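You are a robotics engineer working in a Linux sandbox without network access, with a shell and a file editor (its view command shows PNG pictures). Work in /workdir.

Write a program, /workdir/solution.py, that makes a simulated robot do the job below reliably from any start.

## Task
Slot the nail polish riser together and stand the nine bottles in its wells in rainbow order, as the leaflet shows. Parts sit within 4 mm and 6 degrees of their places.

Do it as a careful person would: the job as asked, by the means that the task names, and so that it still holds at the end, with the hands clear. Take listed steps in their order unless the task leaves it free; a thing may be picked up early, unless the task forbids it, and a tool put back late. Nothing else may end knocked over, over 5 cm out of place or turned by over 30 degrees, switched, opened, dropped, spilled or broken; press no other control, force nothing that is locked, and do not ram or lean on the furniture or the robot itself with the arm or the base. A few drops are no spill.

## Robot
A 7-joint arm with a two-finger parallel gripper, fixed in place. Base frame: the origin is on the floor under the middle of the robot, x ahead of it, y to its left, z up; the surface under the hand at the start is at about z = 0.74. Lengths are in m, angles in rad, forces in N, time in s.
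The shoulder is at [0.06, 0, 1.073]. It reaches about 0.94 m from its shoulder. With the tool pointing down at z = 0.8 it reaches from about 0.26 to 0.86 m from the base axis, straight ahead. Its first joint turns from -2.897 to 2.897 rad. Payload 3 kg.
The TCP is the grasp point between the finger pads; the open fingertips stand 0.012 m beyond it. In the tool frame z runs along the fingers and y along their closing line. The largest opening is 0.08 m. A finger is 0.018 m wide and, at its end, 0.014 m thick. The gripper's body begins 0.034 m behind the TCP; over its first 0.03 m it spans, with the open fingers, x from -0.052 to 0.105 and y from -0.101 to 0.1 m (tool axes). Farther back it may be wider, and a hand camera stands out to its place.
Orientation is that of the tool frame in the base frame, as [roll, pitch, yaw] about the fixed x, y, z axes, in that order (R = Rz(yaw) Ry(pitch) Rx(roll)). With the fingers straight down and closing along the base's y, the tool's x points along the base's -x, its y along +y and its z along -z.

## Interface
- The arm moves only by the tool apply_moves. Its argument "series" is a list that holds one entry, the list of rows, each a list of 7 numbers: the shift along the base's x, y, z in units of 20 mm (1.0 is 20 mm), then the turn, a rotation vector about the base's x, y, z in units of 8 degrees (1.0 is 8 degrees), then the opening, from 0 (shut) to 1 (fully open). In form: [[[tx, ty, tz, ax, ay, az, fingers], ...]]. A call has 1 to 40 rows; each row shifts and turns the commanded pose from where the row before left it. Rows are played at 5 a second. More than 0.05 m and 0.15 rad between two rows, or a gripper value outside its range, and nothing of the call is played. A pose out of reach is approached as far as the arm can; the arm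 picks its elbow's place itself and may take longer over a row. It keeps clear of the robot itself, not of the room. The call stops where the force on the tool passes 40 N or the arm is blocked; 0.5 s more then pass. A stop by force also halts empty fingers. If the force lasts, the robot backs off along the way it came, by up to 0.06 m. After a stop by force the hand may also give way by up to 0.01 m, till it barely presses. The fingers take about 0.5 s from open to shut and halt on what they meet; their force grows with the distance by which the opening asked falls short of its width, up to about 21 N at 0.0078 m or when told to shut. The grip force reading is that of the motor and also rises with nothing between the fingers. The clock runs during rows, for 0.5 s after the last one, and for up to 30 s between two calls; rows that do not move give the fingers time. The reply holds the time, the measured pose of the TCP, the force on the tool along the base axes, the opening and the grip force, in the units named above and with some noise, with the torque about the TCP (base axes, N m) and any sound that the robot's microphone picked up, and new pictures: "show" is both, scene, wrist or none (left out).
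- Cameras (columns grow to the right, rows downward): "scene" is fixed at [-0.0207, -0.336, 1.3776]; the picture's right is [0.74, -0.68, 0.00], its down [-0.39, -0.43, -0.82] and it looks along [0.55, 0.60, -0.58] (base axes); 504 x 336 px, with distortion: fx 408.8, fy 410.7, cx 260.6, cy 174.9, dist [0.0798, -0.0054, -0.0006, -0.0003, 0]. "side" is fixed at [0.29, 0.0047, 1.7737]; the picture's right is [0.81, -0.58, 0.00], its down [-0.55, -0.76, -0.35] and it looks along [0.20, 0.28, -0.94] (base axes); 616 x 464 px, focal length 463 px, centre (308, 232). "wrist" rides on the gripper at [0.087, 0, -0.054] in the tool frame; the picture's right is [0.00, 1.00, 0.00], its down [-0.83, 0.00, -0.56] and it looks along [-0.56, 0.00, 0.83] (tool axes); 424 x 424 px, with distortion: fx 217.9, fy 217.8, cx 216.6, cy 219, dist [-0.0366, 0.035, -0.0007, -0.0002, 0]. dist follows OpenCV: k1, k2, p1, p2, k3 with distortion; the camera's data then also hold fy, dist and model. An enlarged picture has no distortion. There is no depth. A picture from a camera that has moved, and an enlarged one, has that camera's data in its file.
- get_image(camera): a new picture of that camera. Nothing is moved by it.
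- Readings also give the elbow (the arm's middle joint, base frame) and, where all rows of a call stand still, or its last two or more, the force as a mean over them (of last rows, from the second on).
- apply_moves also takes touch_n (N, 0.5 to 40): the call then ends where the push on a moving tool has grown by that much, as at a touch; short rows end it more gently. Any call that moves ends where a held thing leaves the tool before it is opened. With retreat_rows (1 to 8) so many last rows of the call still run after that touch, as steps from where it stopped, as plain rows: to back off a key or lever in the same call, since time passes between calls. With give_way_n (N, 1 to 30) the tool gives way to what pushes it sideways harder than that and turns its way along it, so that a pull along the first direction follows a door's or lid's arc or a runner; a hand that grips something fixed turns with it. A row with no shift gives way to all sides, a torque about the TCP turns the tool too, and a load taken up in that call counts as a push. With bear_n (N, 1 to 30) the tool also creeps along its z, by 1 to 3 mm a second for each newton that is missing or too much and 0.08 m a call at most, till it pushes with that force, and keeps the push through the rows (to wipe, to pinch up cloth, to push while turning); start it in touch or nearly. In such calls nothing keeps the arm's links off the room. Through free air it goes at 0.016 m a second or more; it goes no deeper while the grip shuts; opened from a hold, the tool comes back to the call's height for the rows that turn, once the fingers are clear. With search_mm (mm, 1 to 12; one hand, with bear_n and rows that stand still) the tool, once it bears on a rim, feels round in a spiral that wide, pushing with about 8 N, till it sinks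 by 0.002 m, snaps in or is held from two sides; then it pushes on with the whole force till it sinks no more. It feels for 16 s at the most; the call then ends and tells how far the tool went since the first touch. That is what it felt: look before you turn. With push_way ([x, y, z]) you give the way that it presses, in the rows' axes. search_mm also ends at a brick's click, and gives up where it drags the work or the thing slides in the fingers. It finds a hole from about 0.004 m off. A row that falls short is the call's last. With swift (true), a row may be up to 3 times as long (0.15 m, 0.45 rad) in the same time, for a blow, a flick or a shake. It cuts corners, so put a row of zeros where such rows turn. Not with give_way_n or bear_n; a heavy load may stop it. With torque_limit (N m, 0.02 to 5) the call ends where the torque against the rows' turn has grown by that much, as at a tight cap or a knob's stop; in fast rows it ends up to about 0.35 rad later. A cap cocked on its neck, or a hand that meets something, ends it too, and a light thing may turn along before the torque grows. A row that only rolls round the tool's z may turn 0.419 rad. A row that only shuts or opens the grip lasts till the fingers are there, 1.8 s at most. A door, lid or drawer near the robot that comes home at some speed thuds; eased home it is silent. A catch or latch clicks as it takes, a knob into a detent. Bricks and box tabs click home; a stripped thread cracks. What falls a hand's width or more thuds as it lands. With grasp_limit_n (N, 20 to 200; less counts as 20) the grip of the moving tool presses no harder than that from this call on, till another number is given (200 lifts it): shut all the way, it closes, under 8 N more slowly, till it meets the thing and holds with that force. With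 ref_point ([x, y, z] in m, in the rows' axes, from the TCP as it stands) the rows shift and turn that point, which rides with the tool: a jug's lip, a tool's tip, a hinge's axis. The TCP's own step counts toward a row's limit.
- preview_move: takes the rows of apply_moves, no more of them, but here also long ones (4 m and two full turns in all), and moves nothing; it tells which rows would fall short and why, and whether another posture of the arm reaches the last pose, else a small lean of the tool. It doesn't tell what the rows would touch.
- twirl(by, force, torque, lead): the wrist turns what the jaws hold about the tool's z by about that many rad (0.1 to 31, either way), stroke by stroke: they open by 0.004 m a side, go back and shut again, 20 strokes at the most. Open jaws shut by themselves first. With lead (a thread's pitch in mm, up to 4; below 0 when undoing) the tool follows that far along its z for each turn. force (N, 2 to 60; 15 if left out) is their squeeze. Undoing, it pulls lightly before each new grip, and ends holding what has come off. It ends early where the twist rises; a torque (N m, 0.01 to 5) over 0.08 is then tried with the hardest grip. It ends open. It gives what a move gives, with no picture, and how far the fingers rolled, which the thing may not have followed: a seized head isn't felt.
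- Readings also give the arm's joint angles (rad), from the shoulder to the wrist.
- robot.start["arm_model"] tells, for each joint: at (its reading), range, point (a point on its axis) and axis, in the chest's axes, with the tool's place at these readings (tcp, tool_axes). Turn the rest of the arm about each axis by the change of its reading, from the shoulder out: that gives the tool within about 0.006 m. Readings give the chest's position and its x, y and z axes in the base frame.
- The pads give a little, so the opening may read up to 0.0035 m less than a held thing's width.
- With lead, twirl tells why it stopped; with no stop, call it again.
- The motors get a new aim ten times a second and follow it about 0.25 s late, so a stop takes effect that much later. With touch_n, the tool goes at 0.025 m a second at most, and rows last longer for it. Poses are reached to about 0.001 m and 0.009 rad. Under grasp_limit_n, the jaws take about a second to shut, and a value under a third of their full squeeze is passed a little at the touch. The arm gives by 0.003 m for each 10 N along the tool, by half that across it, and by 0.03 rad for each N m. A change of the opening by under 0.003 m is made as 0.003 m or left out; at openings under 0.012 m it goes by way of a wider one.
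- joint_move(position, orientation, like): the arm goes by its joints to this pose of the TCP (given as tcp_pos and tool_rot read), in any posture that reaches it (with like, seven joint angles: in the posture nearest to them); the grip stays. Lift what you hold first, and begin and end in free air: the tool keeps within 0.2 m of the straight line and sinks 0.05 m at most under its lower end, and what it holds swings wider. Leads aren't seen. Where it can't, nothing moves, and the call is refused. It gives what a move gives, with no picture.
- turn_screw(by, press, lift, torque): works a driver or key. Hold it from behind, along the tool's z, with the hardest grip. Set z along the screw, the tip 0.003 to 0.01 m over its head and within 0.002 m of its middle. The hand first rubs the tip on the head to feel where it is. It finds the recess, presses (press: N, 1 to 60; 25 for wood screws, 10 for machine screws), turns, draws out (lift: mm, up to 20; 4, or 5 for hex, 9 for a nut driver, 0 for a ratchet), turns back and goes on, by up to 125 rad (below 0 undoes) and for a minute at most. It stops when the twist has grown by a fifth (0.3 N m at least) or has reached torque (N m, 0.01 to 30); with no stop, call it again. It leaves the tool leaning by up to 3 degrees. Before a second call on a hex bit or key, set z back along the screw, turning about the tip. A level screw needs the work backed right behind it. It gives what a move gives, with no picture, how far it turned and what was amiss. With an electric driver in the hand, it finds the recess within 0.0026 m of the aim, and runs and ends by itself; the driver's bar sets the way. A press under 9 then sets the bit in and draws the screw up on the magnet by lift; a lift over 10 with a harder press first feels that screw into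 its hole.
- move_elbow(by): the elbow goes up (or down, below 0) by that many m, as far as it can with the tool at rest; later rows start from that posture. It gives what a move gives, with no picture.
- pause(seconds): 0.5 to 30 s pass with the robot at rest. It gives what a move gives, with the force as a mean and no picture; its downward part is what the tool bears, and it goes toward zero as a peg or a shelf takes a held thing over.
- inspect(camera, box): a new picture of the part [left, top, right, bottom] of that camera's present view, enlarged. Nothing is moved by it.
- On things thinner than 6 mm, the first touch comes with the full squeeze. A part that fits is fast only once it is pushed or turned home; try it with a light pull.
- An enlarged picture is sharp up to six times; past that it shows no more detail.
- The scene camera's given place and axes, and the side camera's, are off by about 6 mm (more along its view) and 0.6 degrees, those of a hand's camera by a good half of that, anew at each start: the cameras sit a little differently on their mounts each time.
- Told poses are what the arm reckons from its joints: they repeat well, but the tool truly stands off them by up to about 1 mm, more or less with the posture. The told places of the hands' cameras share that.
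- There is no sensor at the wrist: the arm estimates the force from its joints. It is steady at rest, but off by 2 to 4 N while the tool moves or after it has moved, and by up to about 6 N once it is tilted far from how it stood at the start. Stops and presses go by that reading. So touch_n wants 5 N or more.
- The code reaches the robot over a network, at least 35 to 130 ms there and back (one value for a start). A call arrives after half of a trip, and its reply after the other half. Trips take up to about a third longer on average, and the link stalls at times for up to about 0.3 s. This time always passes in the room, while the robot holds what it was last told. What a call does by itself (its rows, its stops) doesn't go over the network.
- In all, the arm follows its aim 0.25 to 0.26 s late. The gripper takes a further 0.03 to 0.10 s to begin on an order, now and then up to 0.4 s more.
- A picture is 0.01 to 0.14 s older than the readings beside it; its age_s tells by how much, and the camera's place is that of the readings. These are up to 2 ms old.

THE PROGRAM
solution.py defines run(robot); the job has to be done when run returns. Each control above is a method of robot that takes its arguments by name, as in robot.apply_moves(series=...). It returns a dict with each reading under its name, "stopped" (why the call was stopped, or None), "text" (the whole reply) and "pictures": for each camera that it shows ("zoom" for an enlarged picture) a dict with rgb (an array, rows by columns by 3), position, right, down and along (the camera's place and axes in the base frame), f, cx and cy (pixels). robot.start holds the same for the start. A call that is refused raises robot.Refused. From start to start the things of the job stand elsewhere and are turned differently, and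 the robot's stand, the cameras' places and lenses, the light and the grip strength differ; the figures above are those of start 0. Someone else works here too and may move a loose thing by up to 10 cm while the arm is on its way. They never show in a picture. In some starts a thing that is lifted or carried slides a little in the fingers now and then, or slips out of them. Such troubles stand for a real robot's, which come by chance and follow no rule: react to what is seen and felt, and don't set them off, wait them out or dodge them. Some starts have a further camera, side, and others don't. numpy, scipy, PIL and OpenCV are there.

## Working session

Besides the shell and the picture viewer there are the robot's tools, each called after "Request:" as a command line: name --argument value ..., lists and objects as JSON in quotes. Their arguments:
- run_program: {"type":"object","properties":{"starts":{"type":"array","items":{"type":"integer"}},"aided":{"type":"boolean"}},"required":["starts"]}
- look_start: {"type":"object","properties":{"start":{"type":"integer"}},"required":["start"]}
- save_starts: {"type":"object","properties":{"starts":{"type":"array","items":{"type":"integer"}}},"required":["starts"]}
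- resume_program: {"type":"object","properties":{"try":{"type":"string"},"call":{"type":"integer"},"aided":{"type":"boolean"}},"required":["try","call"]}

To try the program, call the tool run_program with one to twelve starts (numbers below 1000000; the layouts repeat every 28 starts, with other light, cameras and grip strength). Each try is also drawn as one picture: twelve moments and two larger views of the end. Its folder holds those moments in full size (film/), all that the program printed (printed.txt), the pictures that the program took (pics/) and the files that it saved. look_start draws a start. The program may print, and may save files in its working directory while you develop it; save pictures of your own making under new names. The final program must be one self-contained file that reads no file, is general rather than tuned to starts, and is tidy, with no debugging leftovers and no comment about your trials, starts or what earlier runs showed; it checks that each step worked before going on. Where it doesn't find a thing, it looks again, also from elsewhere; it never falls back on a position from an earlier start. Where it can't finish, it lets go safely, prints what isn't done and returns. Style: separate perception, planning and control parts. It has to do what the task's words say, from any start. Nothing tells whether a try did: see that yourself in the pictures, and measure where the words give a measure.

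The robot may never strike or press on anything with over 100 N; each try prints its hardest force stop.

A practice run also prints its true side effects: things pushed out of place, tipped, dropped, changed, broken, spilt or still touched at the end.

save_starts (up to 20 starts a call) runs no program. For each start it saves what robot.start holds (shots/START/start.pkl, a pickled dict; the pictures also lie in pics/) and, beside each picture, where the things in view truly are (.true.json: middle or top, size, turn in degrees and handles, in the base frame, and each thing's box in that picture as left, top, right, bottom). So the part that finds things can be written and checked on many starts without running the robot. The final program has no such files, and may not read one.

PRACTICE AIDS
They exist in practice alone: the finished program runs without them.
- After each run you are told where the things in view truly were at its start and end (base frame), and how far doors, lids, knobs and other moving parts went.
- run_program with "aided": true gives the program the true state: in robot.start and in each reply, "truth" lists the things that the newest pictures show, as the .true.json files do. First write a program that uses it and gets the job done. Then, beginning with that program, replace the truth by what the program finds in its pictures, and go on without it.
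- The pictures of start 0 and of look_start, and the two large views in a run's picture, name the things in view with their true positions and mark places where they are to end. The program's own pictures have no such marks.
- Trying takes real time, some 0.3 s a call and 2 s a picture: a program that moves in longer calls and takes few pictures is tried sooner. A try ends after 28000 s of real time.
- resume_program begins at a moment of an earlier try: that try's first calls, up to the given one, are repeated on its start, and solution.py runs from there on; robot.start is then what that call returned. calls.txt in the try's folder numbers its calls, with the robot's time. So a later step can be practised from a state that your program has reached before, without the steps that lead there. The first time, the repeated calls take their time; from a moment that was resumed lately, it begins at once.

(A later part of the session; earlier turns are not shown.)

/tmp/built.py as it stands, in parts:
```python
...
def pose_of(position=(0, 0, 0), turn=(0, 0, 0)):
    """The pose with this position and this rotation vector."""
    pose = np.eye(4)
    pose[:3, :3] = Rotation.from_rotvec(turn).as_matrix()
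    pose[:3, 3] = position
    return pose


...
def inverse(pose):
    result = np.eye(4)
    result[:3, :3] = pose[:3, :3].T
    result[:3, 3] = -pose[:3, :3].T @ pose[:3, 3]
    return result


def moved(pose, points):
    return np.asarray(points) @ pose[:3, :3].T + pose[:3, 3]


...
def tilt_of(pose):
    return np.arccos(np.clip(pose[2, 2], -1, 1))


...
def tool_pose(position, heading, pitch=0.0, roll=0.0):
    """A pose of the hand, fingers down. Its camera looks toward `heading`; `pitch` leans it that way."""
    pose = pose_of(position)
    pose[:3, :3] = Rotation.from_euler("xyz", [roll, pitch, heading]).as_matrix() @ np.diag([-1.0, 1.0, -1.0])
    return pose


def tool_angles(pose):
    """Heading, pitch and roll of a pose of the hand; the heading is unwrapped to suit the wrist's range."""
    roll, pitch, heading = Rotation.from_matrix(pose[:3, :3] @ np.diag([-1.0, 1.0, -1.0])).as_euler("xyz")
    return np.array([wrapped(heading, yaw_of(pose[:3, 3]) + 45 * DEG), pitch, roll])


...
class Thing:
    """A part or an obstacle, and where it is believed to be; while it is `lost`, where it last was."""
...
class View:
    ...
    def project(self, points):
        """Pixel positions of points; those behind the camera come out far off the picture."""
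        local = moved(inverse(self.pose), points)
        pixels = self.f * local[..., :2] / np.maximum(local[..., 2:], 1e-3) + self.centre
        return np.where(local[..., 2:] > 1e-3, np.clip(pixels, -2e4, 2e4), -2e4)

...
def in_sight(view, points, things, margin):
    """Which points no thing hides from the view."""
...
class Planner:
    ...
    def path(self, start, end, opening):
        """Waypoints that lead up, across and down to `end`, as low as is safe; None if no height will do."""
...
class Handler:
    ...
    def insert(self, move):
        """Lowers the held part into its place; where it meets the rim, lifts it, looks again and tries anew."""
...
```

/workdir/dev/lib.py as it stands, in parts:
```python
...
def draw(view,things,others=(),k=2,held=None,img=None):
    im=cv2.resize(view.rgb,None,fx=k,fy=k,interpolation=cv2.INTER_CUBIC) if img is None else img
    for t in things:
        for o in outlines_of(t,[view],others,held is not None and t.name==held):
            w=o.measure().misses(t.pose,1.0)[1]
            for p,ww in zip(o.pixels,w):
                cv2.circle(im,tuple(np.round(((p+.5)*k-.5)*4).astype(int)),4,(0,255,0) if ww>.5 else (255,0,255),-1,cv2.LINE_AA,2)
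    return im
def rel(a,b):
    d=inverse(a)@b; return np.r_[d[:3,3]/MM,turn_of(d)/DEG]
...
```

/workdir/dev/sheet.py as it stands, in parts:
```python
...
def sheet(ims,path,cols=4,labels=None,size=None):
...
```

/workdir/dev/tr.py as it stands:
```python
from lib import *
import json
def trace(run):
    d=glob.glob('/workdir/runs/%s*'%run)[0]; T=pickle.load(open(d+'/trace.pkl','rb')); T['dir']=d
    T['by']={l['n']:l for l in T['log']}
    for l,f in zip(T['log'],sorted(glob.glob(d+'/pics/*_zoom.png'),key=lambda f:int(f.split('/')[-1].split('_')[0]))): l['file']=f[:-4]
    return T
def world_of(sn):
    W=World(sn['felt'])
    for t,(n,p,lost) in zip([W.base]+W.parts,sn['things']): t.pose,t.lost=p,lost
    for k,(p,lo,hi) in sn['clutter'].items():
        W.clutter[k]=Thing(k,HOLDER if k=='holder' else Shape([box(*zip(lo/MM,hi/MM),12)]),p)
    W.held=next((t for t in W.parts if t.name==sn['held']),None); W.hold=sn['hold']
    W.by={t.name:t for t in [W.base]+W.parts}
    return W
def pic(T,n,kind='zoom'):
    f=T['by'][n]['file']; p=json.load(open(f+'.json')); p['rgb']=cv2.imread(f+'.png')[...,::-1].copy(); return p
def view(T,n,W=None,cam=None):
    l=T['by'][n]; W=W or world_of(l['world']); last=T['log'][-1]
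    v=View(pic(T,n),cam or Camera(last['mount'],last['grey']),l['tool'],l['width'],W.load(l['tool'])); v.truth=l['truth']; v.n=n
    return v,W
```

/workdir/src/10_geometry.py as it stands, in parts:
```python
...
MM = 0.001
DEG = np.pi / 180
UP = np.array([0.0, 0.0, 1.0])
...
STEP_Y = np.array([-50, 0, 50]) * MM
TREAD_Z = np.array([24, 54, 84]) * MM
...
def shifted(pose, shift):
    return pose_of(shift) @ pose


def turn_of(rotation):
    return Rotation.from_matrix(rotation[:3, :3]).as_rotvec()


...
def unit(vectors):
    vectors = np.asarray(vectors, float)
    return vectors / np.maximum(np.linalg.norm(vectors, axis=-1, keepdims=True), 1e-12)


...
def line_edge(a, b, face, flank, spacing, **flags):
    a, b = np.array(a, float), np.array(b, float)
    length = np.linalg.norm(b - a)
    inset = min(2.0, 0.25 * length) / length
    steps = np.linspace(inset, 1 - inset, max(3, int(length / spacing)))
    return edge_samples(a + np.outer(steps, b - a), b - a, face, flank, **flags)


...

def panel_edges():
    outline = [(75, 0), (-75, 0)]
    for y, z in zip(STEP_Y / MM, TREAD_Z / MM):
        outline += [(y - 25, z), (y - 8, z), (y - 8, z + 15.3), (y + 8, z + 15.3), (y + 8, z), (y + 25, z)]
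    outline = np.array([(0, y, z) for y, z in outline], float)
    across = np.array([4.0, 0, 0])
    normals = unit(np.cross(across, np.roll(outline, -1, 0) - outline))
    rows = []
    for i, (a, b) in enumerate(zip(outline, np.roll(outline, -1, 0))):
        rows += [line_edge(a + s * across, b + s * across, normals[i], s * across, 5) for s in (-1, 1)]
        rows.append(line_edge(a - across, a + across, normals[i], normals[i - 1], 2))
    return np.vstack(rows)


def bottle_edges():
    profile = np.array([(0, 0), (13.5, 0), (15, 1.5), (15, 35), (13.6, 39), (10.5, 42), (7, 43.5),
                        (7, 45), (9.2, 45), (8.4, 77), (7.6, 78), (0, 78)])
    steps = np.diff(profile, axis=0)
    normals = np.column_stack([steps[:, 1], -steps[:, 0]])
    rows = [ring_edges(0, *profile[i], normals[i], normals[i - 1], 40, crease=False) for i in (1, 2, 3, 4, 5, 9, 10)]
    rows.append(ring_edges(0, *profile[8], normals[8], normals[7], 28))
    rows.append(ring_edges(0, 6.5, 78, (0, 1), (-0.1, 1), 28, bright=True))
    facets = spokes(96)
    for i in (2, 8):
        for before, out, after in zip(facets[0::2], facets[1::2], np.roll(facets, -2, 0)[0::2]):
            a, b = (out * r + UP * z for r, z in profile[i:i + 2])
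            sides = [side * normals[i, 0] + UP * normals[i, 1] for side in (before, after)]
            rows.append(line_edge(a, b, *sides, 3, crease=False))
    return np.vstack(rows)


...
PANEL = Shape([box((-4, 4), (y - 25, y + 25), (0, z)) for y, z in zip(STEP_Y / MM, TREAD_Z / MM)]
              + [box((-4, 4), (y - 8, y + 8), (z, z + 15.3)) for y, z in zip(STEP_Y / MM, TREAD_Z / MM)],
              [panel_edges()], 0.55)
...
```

Request:
run_program --starts '[0,1,4]' --aided true

```text
start 0: the program ran to its end; ended at 21 s after 2 calls; force stops 0; side effects: none; picture: runs/014_start0/film.png
truly, at the start (base frame, m): riser base middle [0.606, 0.251, 0.756], turned 173.0 degrees; stepped side panel middle [0.567, -0.121, 0.803], turned -90.0 degrees; stepped side panel middle [0.567, -0.169, 0.803], turned -90.0 degrees; riser shelf middle [0.444, 0.522, 0.754], turned -46.0 degrees; riser shelf middle [0.588, 0.52, 0.756], turned -90.0 degrees; riser shelf middle [0.693, 0.495, 0.756], turned -83.0 degrees; polish bottle middle [0.582, 0.012, 0.787], turned -7.0 degrees; polish bottle middle [0.618, -0.065, 0.787], turned 116.0 degrees; polish bottle middle [0.518, 0.016, 0.787], turned -48.0 degrees; polish bottle middle [0.643, 0.064, 0.787], turned 34.0 degrees; polish bottle middle [0.363, 0.127, 0.779], turned 13.0 degrees; polish bottle middle [0.405, -0.026, 0.779], turned 70.0 degrees; polish bottle middle [0.521, -0.073, 0.787], turned 105.0 degrees; polish bottle middle [0.392, 0.037, 0.779], turned 112.0 degrees; polish bottle middle [0.629, 0.006, 0.787], turned -90.0 degrees; beige felt board middle [0.66, 0.24, 0.744], turned -90.0 degrees
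truly, at the end (base frame, m): riser base middle [0.606, 0.251, 0.756], turned 173.0 degrees; stepped side panel middle [0.567, -0.121, 0.803], turned -90.0 degrees; stepped side panel middle [0.567, -0.169, 0.803], turned -90.0 degrees; riser shelf middle [0.444, 0.522, 0.754], turned -46.0 degrees; riser shelf middle [0.588, 0.52, 0.756], turned -90.0 degrees; riser shelf middle [0.693, 0.495, 0.756], turned -83.0 degrees; polish bottle middle [0.582, 0.012, 0.787], turned -7.0 degrees; polish bottle middle [0.618, -0.065, 0.787], turned 116.0 degrees; polish bottle middle [0.518, 0.016, 0.787], turned -48.0 degrees; polish bottle middle [0.643, 0.064, 0.787], turned 34.0 degrees; polish bottle middle [0.363, 0.127, 0.779], turned 13.0 degrees; polish bottle middle [0.405, -0.026, 0.779], turned 70.0 degrees; polish bottle middle [0.521, -0.073, 0.787], turned 105.0 degrees; polish bottle middle [0.392, 0.037, 0.779], turned 112.0 degrees; polish bottle middle [0.629, 0.006, 0.787], turned -90.0 degrees; beige felt board middle [0.66, 0.24, 0.744], turned -90.0 degrees
from 197 to 233

start 1: the program ran to its end; ended at 21 s after 2 calls; force stops 0; side effects: none; picture: runs/014_start1/film.png
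truly, at the start (base frame, m): riser base middle [0.645, 0.214, 0.756], turned 178.0 degrees; stepped side panel middle [0.617, -0.171, 0.803], turned -90.0 degrees; stepped side panel middle [0.617, -0.219, 0.803], turned -90.0 degrees; riser shelf middle [0.478, 0.421, 0.753], turned -20.0 degrees; riser shelf middle [0.638, 0.47, 0.756], turned -90.0 degrees; riser shelf middle [0.715, 0.47, 0.756], turned -90.0 degrees; polish bottle middle [0.463, -0.003, 0.779], turned 178.0 degrees; polish bottle middle [0.608, -0.119, 0.787], turned -58.0 degrees; polish bottle middle [0.682, 0.025, 0.787], turned -164.0 degrees; polish bottle middle [0.381, -0.011, 0.779], turned -2.0 degrees; polish bottle middle [0.417, 0.076, 0.779], turned 13.0 degrees; polish bottle middle [0.617, -0.042, 0.787], turned -45.0 degrees; polish bottle middle [0.658, 0.092, 0.787], turned 92.0 degrees; polish bottle middle [0.683, -0.032, 0.787], turned 21.0 degrees; polish bottle middle [0.558, 0.028, 0.787], turned -26.0 degrees; beige felt board middle [0.71, 0.19, 0.744], turned -90.0 degrees
truly, at the end (base frame, m): riser base middle [0.645, 0.214, 0.756], turned 178.0 degrees; stepped side panel middle [0.617, -0.171, 0.803], turned -90.0 degrees; stepped side panel middle [0.617, -0.219, 0.803], turned -90.0 degrees; riser shelf middle [0.478, 0.421, 0.753], turned -20.0 degrees; riser shelf middle [0.638, 0.47, 0.756], turned -90.0 degrees; riser shelf middle [0.715, 0.47, 0.756], turned -90.0 degrees; polish bottle middle [0.463, -0.003, 0.779], turned 178.0 degrees; polish bottle middle [0.608, -0.119, 0.787], turned -58.0 degrees; polish bottle middle [0.682, 0.025, 0.787], turned -164.0 degrees; polish bottle middle [0.381, -0.011, 0.779], turned -2.0 degrees; polish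 bottle middle [0.417, 0.076, 0.779], turned 13.0 degrees; polish bottle middle [0.617, -0.042, 0.787], turned -45.0 degrees; polish bottle middle [0.658, 0.092, 0.787], turned 92.0 degrees; polish bottle middle [0.683, -0.032, 0.787], turned 21.0 degrees; polish bottle middle [0.558, 0.028, 0.787], turned -26.0 degrees; beige felt board middle [0.71, 0.19, 0.744], turned -90.0 degrees
from 197 to 232

start 4: the program ran to its end; ended at 21 s after 2 calls; force stops 0; side effects: none; picture: runs/014_start4/film.png
truly, at the start (base frame, m): riser base middle [0.577, 0.29, 0.756], turned -90.0 degrees; stepped side panel middle [0.567, -0.071, 0.803], turned -90.0 degrees; stepped side panel middle [0.567, -0.119, 0.803], turned -90.0 degrees; riser shelf middle [0.388, 0.511, 0.748], turned 72.0 degrees; riser shelf middle [0.585, 0.638, 0.756], turned -88.0 degrees; riser shelf middle [0.715, 0.579, 0.756], turned -117.0 degrees; polish bottle middle [0.372, 0.155, 0.779], turned -145.0 degrees; polish bottle middle [0.633, -0.023, 0.787], turned 22.0 degrees; polish bottle middle [0.42, 0.135, 0.755], turned -89.0 degrees; polish bottle middle [0.567, -0.006, 0.787], turned -90.0 degrees; polish bottle middle [0.465, 0.053, 0.779], turned -103.0 degrees; polish bottle middle [0.567, 0.081, 0.787], turned -95.0 degrees; polish bottle middle [0.373, 0.08, 0.779], turned 135.0 degrees; polish bottle middle [0.505, -0.006, 0.787], turned -90.0 degrees; polish bottle middle [0.624, 0.11, 0.787], turned -115.0 degrees; beige felt board middle [0.66, 0.29, 0.744], turned -90.0 degrees
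truly, at the end (base frame, m): riser base middle [0.577, 0.29, 0.756], turned -90.0 degrees; stepped side panel middle [0.567, -0.071, 0.803], turned -90.0 degrees; stepped side panel middle [0.567, -0.119, 0.803], turned -90.0 degrees; riser shelf middle [0.388, 0.511, 0.748], turned 72.0 degrees; riser shelf middle [0.585, 0.638, 0.756], turned -88.0 degrees; riser shelf middle [0.715, 0.579, 0.756], turned -117.0 degrees; polish bottle middle [0.372, 0.155, 0.779], turned -145.0 degrees; polish bottle middle [0.633, -0.023, 0.787], turned 22.0 degrees; polish bottle middle [0.42, 0.135, 0.755], turned -89.0 degrees; polish bottle middle [0.567, -0.006, 0.787], turned -90.0 degrees; polish bottle middle [0.465, 0.053, 0.779], turned -103.0 degrees; polish bottle middle [0.567, 0.081, 0.787], turned -95.0 degrees; polish bottle middle [0.373, 0.08, 0.779], turned 135.0 degrees; polish bottle middle [0.505, -0.006, 0.787], turned -90.0 degrees; polish bottle middle [0.624, 0.11, 0.787], turned -115.0 degrees; beige felt board middle [0.66, 0.29, 0.744], turned -90.0 degrees
from 197 to 233
```

```bash
cd /workdir; cat > /tmp/a2.py <<'EOF'
import sys; sys.path.insert(0,'/workdir/dev')
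from tr import *
T=trace('012')
for n in [24,27,29,32,35,44,54,57,59,62,74,92,95]:
    l=T['by'][n]; tool=l['tool']
    t=min([t for t in l['truth'] if 'side panel' in t['name']],key=lambda t:np.linalg.norm(tool[:3,3]-t['centre']))
    print(n,(moved(inverse(tool),t['centre'])/MM).round(1),t['tilt'],t['size'],(tool_angles(tool)/DEG).round(1),[k for k in t if k not in('name','centre','size','yaw','tilt')])
v,W=view(T,32); h=T['by'][27]['world']['hold']; print(rel(np.eye(4),inverse(h)))
ims=[]
for n in (27,32):
    v,W=view(T,n); th=Thing('p',PANEL,v.tool@h); k=4
    im=draw(v,[th],k=k,held='p')[:,int(175*k):int(255*k)]
    ims+=[im[:800],im[800:1600]]
sheet(ims,'/tmp/v/s.png',4)
EOF
python /tmp/a2.py
```

```text
24 [35.4 -1.3 22.6] 0 [0.008, 0.15, 0.1] [-0.3 -0.3 -0.1] ['foot_top_z']
27 [35.8  0.5 23.1] 0 [0.008, 0.15, 0.1] [-0.3 -0.3 -0.1] ['foot_top_z']
29 [35.3  0.1 22.8] 3 [0.008, 0.15, 0.1] [83.2 -3.1  0.1] ['foot_top_z']
32 [35.7  0.4 22.5] 3 [0.008, 0.15, 0.1] [83.2 -3.1  0.1] ['foot_top_z']
35 [36.  -0.2 22.6] 0 [0.008, 0.15, 0.1] [83.3 -0.3  0.4] ['foot_top_z']
44 [35.5  0.9 22.1] 1 [0.008, 0.15, 0.1] [83.   0.3  0.1] ['foot_top_z']
54 [34.5  0.  23. ] 0 [0.008, 0.15, 0.1] [-0.3 -0.   0.2] ['foot_top_z']
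57 [33.4  0.3 42. ] 3 [0.008, 0.15, 0.1] [-0.4 -0.3 -0. ] ['foot_top_z']
59 [33.8  0.5 41. ] 3 [0.008, 0.15, 0.1] [83.   5.   0.3] ['foot_top_z']
62 [33.3  0.2 41.6] 2 [0.008, 0.15, 0.1] [83.   4.6  0.1] ['foot_top_z']
74 [35.7  0.4 39.7] 2 [0.008, 0.15, 0.1] [83.   1.5  0. ] ['foot_top_z']
92 [36.5  0.2 37.3] 0 [0.008, 0.15, 0.1] [83.  -2.2 -0.5] ['foot_top_z']
95 [36.3  0.5 38.2] 0 [0.008, 0.15, 0.1] [83.  -2.3 -0.5] ['foot_top_z']
[  -1.27   36.07   74.79 -126.96  127.37    0.03]
```

View /tmp/v/s.png

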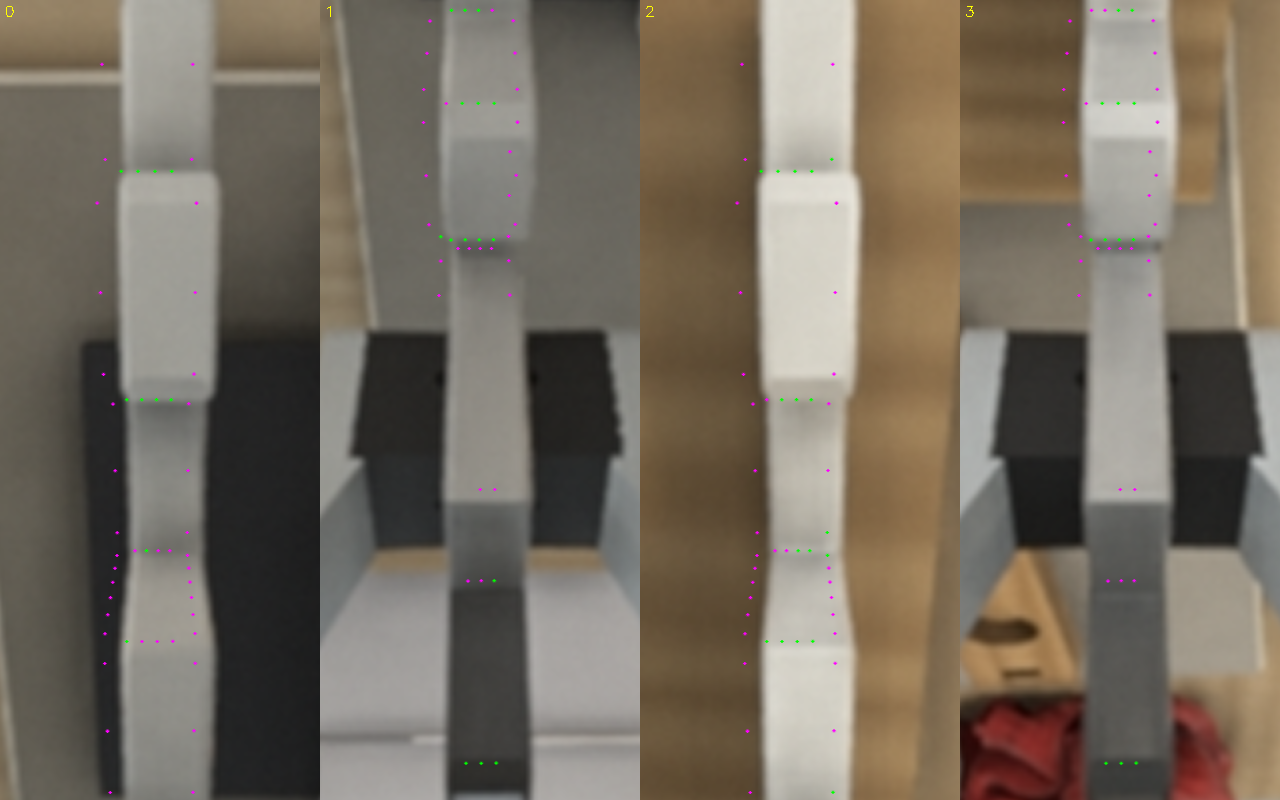

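```bash
cd /workdir; cat > /tmp/a3.py <<'EOF'
import sys; sys.path.insert(0,'/workdir/dev')
from tr import *
T=trace('012')
def outline(c=1.5,H=16):
    o=[(75,0),(-75,0)]
    for y,z in zip(STEP_Y/MM,TREAD_Z/MM):
        o+=[(y-25,z),(y-8,z),(y-8,z+H-c),(y-8+c,z+H),(y+8-c,z+H),(y+8,z+H-c),(y+8,z),(y+25,z)]
    return np.array([(0,y,z) for y,z in o],float)*MM
import matplotlib; matplotlib.use('Agg'); import matplotlib.pyplot as plt
fig,ax=plt.subplots(3,1,figsize=(13,9))
for a,n,(x,z,r) in zip(ax,(27,32,92),((35.7,22.8,0.3),(35.7,22.8,0.3),(36.4,37.8,2.3))):
    v,W=view(T,n)
    hold=pose_of((x*MM,0,z*MM),(0,r*DEG,0))@inverse(tool_pose((0,0,0.05),90*DEG))
    P=v.tool@hold; o=moved(P,outline()); px=v.project(o); c=int(round(px[:,0].mean()))
    prof=v.rgb[:,c-5:c+6].mean((1,2)); a.plot(prof,lw=1); a.set_xlim(0,424)
    vis=in_sight(v,o,[Thing('p',PANEL,P)],-1.2*MM)
    for p,s,q in zip(px,vis,outline()/MM):
        if s and 0<p[1]<424: a.axvline(p[1],c='r',lw=.5); a.text(p[1],prof.min()+(q[2]%7)*8,'%g,%g'%tuple(q[1:]),fontsize=6,rotation=90)
plt.tight_layout(); plt.savefig('/tmp/v/s.png',dpi=100)
EOF
python /tmp/a3.py
```

```text
Traceback (most recent call last):
  File "/tmp/a3.py", line 9, in <module>
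    import matplotlib; matplotlib.use('Agg'); import matplotlib.pyplot as plt
    ^^^^^^^^^^^^^^^^^
ModuleNotFoundError: No module named 'matplotlib'
```

View /tmp/v/s.png

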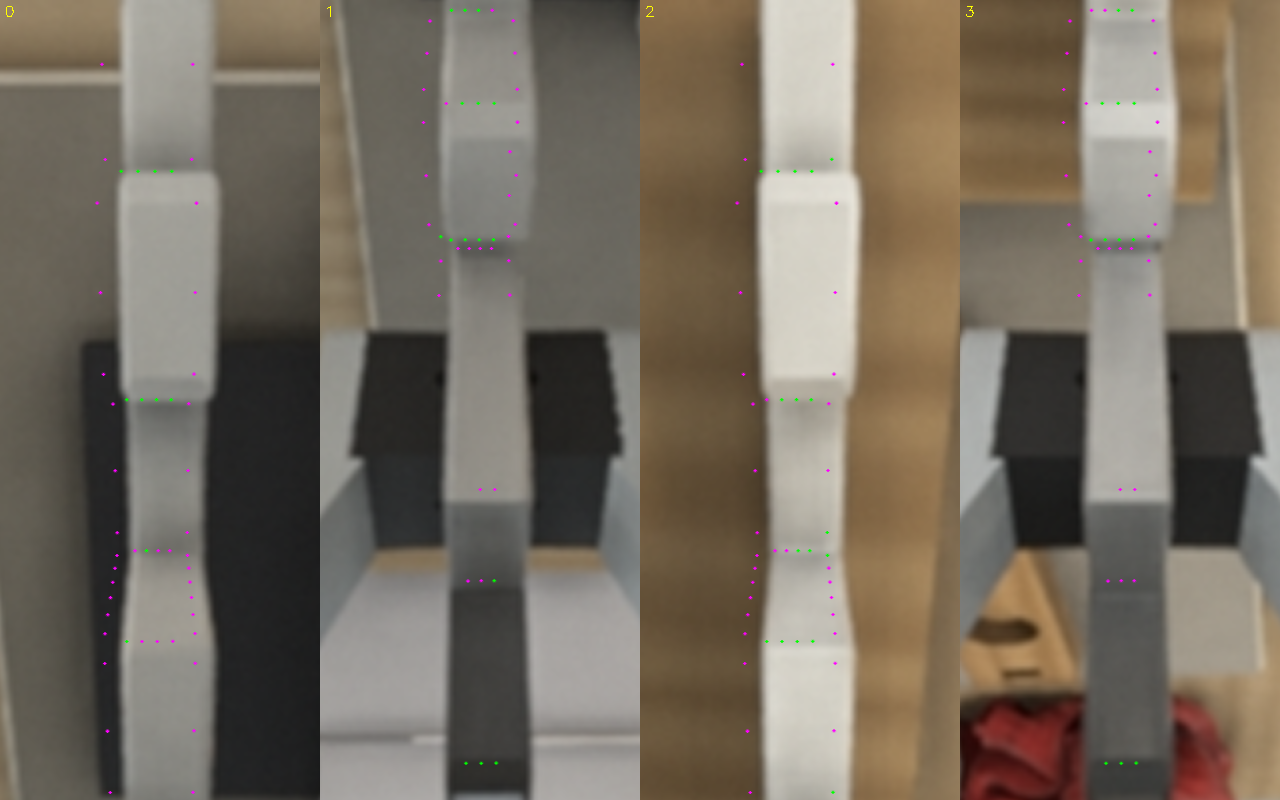

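```bash
cd /workdir; cat > /tmp/a3.py <<'EOF'
import sys; sys.path.insert(0,'/workdir/dev')
from tr import *
from scipy.signal import find_peaks
T=trace('012')
def outline(c=1.5,H=16):
    o=[]
    for y,z in zip(STEP_Y/MM,TREAD_Z/MM):
        o+=[(y-25,z),(y-8,z),(y-8,z+H-c),(y-8+c,z+H),(y+8-c,z+H),(y+8,z+H-c),(y+8,z),(y+25,z)]
    return np.array([(0,y,z) for y,z in o],float)*MM
for n,(x,z,r) in zip((27,32,57,92),((35.7,22.8,0.3),(35.7,22.8,0.3),(33.5,41.6,-2.8),(36.4,37.8,2.3))):
    v,W=view(T,n)
    hold=pose_of((x*MM,0,z*MM),(0,r*DEG,0))@inverse(tool_pose((0,0,0.05),90*DEG))
    P=v.tool@hold; o=moved(P,outline()); px=v.project(o); c=int(round(px[:,0].mean()))
    prof=v.rgb[:,c-5:c+6].mean((1,2)); g=gaussian_filter1d(prof,0.8,order=1); a=np.abs(g)
    pk=[i+0.5*(a[i+1]-a[i-1])/(2*a[i]-a[i-1]-a[i+1]) for i in find_peaks(a,height=1.0)[0]]
    print(n,'tilt',tilt_of(P)/DEG,' '.join('%.1f(%+.0f)'%(p,g[int(round(p))]) for p in pk))
    vis=in_sight(v,o,[Thing('p',PANEL,P)],-1.2*MM)
    print('   ',' '.join('%.1f[%g,%g]'%(p[1],*q[1:].round(1)) for p,s,q in zip(px,vis,outline()/MM) if s and -20<p[1]<424))
EOF
python /tmp/a3.py
```

```text
27 tilt 0.07961037299548346 29.4(-2) 31.1(-2) 35.4(-3) 38.5(-3) 42.7(+16) 50.4(-3) 93.9(-6) 99.8(-14) 103.9(+3) 109.2(+3) 116.0(+1) 125.9(-1) 129.9(-2) 133.3(-2) 138.5(+6) 141.8(+4) 162.4(-2) 196.0(-2) 199.2(-2) 202.6(+2) 208.3(+3) 213.2(+1) 225.0(+4) 234.0(-6) 243.1(-1) 259.5(-11) 264.2(+6) 268.2(+3) 272.2(+2) 273.6(+2) 325.1(-17) 337.8(-2) 346.2(-6) 353.5(+1) 389.2(-6) 393.9(-1) 398.1(+31) 404.1(-5) 409.6(+3) 413.2(+3)
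    -19.8[-75,24] 47.0[-58,24] 43.5[-58,38.5] 49.2[-56.5,40] 96.8[-43.5,40] 101.1[-42,38.5] 139.1[-25,24] 163.1[-25,54] 205.6[-8,54] 228.5[-8,68.5] 234.9[-6.5,70] 262.6[6.5,70] 262.5[8,68.5] 265.1[25,54] 327.6[25,84] 350.0[42,84] 394.3[42,98.5] 401.2[43.5,100] 412.7[56.5,100] 408.9[58,98.5]
32 tilt 2.7615277714530535 31.7(-3) 35.7(-3) 38.5(-3) 42.7(+17) 50.2(-5) 94.1(-13) 99.4(-6) 104.2(+2) 109.2(+3) 116.6(+1) 122.6(-1) 128.2(-2) 131.7(-3) 136.1(+3) 137.9(-6) 142.2(+5) 152.7(+2) 161.0(+8) 164.1(-2) 180.9(-1) 185.0(-1) 192.0(-3) 196.1(-3) 202.0(+4) 204.8(-6) 210.7(+3) 225.2(+10) 233.9(-12) 238.0(+1) 248.1(-1) 249.6(-1) 259.3(-16) 263.0(+11) 270.3(+2) 289.9(+1) 292.9(+1) 319.7(-1) 325.1(-26) 330.9(-1) 344.3(-2) 347.6(+3) 350.1(-2) 389.1(-10) 398.4(+4) 403.2(+22) 409.3(+6)
    -19.8[-75,24] 47.0[-58,24] 43.5[-58,38.5] 49.2[-56.5,40] 96.8[-43.5,40] 101.1[-42,38.5] 139.1[-25,24] 163.1[-25,54] 205.6[-8,54] 228.5[-8,68.5] 234.9[-6.5,70] 262.6[6.5,70] 262.5[8,68.5] 265.1[25,54] 327.6[25,84] 350.0[42,84] 394.3[42,98.5] 401.2[43.5,100] 412.7[56.5,100] 408.9[58,98.5]
57 tilt 3.120368838611943 6.9(-2) 10.8(+16) 45.5(-3) 48.2(-3) 52.5(-3) 57.0(+15) 62.9(-2) 96.8(-4) 101.5(-12) 107.2(+3) 110.6(+3) 129.5(-2) 135.4(+5) 138.9(+4) 151.2(-3) 169.5(-1) 180.7(-3) 187.7(+4) 191.0(+4) 195.8(+1) 200.1(+4) 206.4(-4) 231.0(-8) 237.9(-2) 247.1(+4) 251.7(+2) 286.0(-23) 290.0(-6) 295.2(-4) 315.3(+2) 319.2(+1) 327.0(+2) 329.1(+1) 334.2(+2) 338.0(+2) 347.0(+19) 352.8(+1) 357.5(+1) 361.3(+13) 379.3(-6) 382.8(+17) 385.1(-14) 388.4(+5) 394.8(+1) 399.8(+1) 403.7(-21) 409.3(+3) 412.6(+3)
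    11.1[-75,24] 60.9[-58,24] 57.8[-58,38.5] 62.0[-56.5,40] 98.9[-43.5,40] 102.5[-42,38.5] 100.4[-42,24] 136.1[-25,24] 150.6[-25,54] 187.7[-8,54] 202.2[-8,68.5] 207.2[-6.5,70] 233.3[6.5,70] 234.1[8,68.5] 243.7[25,54] 287.8[25,84] 312.5[42,84] 344.1[42,98.5] 349.8[43.5,100] 365.5[56.5,100] 363.5[58,98.5]
92 tilt 0.47379516962304746 32.0(-3) 35.3(-3) 41.7(+13) 49.0(-2) 87.2(-12) 92.2(-8) 97.0(+4) 101.8(+3) 115.1(-2) 118.7(-3) 121.5(-2) 124.9(+2) 130.5(+4) 146.6(+6) 149.4(-4) 161.4(-1) 179.4(-4) 183.9(+4) 190.3(+3) 202.5(+6) 209.6(-9) 213.9(-1) 229.9(-1) 233.6(-12) 238.9(+11) 245.5(+3) 249.9(+1) 260.4(+1) 288.4(-23) 293.1(-4) 298.8(-3) 303.8(-2) 306.9(-2) 315.8(+1) 319.1(+1) 323.1(+1) 327.5(+2) 330.4(+3) 336.4(+2) 337.7(+2) 348.8(+4) 359.8(+8) 389.4(-1) 395.8(+1) 401.4(-8) 404.0(+7) 409.3(+4)
    -14.6[-75,24] 44.7[-58,24] 43.1[-58,38.5] 48.3[-56.5,40] 90.2[-43.5,40] 94.0[-42,38.5] 128.4[-25,24] 148.9[-25,54] 187.1[-8,54] 205.3[-8,68.5] 210.7[-6.5,70] 236.0[6.5,70] 236.3[8,68.5] 242.1[25,54] 291.1[25,84] 312.8[42,84] 346.0[42,98.5] 351.5[43.5,100] 364.0[56.5,100] 361.6[58,98.5]
```

```bash
cd /workdir; python - <<'EOF'
p='src/10_geometry.py'; s=open(p).read()
old=s[s.index('def panel_edges():'):s.index('def bottle_edges():')]
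new='''def panel_edges():
    """The stepped outline on both faces and across them, with the chamfered top of each tab."""
    outline, rows = [(75, 0), (-75, 0)], []
    for y, z in zip(STEP_Y / MM, TREAD_Z / MM):
        outline += [(y - 25, z), (y - 8, z), (y - 8, z + 14), (y + 8, z + 14), (y + 8, z), (y + 25, z)]
        corners = np.array([(-1, -1), (1, -1), (1, 1), (-1, 1), (-1, -1)])
        shoulder, top = ([(*(corner * half + (0, y)), z + height) for corner in corners]
                         for half, height in (((4, 8), 14), ((3, 6), 16)))
        for i, across in enumerate((True, False, True, False)):
            side = unit(np.cross(np.subtract(top[i + 1], top[i]), UP))
            chamfer = np.cross(np.subtract(top[i + 1], top[i]), np.subtract(top[i], shoulder[i]))
            rows += [line_edge(*ring[i:i + 2], face, flank, 1.5 if across else 5, crease=across)
                     for ring, face, flank in ((top, UP, chamfer), (shoulder, chamfer, side))]
    outline = np.array([(0, y, z) for y, z in outline], float)
    across = np.array([4.0, 0, 0])
    normals = unit(np.cross(across, np.roll(outline, -1, 0) - outline))
    shoulders = np.arange(4, len(outline), 6)
    for i, (a, b) in enumerate(zip(outline, np.roll(outline, -1, 0))):
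        if i not in shoulders:
            rows += [line_edge(a + s * across, b + s * across, normals[i], s * across, 5) for s in (-1, 1)]
            if i - 1 not in shoulders:
                rows.append(line_edge(a - across, a + across, normals[i], normals[i - 1], 1.5))
    return np.vstack(rows)


'''
s=s.replace(old,new).replace('(z, z + 15.3))','(z, z + 15))')
open(p,'w').write(s)
EOF
cat > /tmp/a4.py <<'EOF'
import sys; sys.path.insert(0,'/workdir/dev')
from tr import *
T=trace('012')
def H(x,z,r): return pose_of((x*MM,0,z*MM),(0,r*DEG,0))@inverse(tool_pose((0,0,0.05),90*DEG))
def par(h):
    c=moved(h,[0,0,0.05]); r=turn_of(h@tool_pose((0,0,0),90*DEG))/DEG; return np.r_[c/MM,r].round(1)
h0=H(35.7,22.8,0.3)
for n in [27,29,32,35,38,44,57,59,62,68,74,80,86,92,95]:
    v,W=view(T,n); l=T['by'][n]; tool=l['tool']
    t=min([t for t in l['truth'] if 'side panel' in t['name']],key=lambda t:np.linalg.norm(tool[:3,3]-t['centre']))
    o=[]
    for sp,off in (((1.5,.3,1,.3,1,.3),0),((5,.3,10,.3,5,.3),10)):
        t0=time.time(); r=fit(Thing('p',PANEL,v.tool@shifted(h0,(0,0,off*MM))),[v],[],sp,v.tool,held=True)
        o.append('%s m%.2f t%.1f'%(par(inverse(v.tool)@r.pose),r.match,tilt_of(r.pose)/DEG))
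    print(n,(moved(inverse(tool),t['centre'])/MM).round(1),t['tilt'],'|',' | '.join(o),'%.2fs'%(time.time()-t0))
EOF
python /tmp/a4.py
```

```text
27 [35.8  0.5 23.1] 0 | [36.   0.1 23.6 -0.1  0.3  0.1] m0.84 t0.1 | [35.9  0.1 23.7 -0.1  0.4  0.1] m0.85 t0.0 0.07s
29 [35.3  0.1 22.8] 3 | [36.   0.2 23.6 -0.1  0.2  0.1] m0.87 t2.9 | [36.   0.2 23.7 -0.1  0.2  0.1] m0.87 t2.9 0.06s
32 [35.7  0.4 22.5] 3 | [36.   0.1 23.6 -0.   0.3  0.1] m0.93 t2.8 | [36.   0.1 23.6 -0.   0.3  0.1] m0.93 t2.7 0.04s
35 [36.  -0.2 22.6] 0 | [36.   0.2 23.6 -0.   0.2  0.1] m0.91 t0.5 | [36.   0.2 23.6 -0.   0.2  0.1] m0.91 t0.5 0.04s
38 [35.5  0.4 22.8] 1 | [37.4  0.1 22.5 -0.   1.5  0.1] m0.77 t1.8 | [37.4  0.1 22.5 -0.   1.7  0.1] m0.77 t2.0 0.04s
44 [35.5  0.9 22.1] 1 | [36.   0.2 23.6 -0.1  0.2  0.1] m0.87 t0.5 | [36.   0.2 23.6 -0.1  0.2  0.1] m0.87 t0.5 0.04s
57 [33.4  0.3 42. ] 3 | [35.2  0.1 25.4  0.  -0.8  0.1] m0.49 t1.1 | [33.6  0.  42.8 -0.  -2.5  0.1] m0.79 t2.8 0.04s
59 [33.8  0.5 41. ] 3 | [34.   0.3 22.9 -0.  -0.1  0.2] m0.48 t4.9 | [33.7  0.1 42.8 -0.  -2.3  0. ] m0.81 t2.7 0.04s
62 [33.3  0.2 41.6] 2 | [35.4 -0.  22.   0.   1.1 -0.1] m0.49 t5.7 | [33.7  0.1 42.6 -0.  -2.5  0. ] m0.77 t2.1 0.04s
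68 [34.5  0.5 40.5] 2 | [33.5  0.2 23.2 -0.   0.1  0.1] m0.49 t2.7 | [34.3  0.1 42.8 -0.   1.1  0. ] m0.76 t3.8 0.04s
74 [35.7  0.4 39.7] 2 | [34.4  0.2 22.9 -0.   1.5  0.1] m0.52 t2.9 | [35.7  0.2 40.3 -0.1  1.1  0.1] m0.79 t2.5 0.04s
80 [36.6  0.2 37.8] 2 | [36.6  0.2 23.1 -0.1 -0.2  0.1] m0.54 t1.3 | [37.   0.2 38.7 -0.1  3.   0.1] m0.81 t1.9 0.04s
86 [36.7  0.8 37.3] 3 | [36.5  0.3 23.1 -0.1 -0.2  0.1] m0.55 t0.3 | [37.   0.3 38.8 -0.1  2.9  0.1] m0.82 t3.1 0.04s
92 [36.5  0.2 37.3] 0 | [36.5  0.2 23.2 -0.1 -0.2  0.1] m0.51 t2.5 | [37.   0.3 38.7 -0.1  2.8  0.1] m0.80 t0.7 0.04s
95 [36.3  0.5 38.2] 0 | [37.9  0.2 21.8 -0.   1.1  0.1] m0.55 t1.2 | [36.9  0.2 38.8 -0.1  2.8  0.1] m0.83 t0.6 0.04s
```

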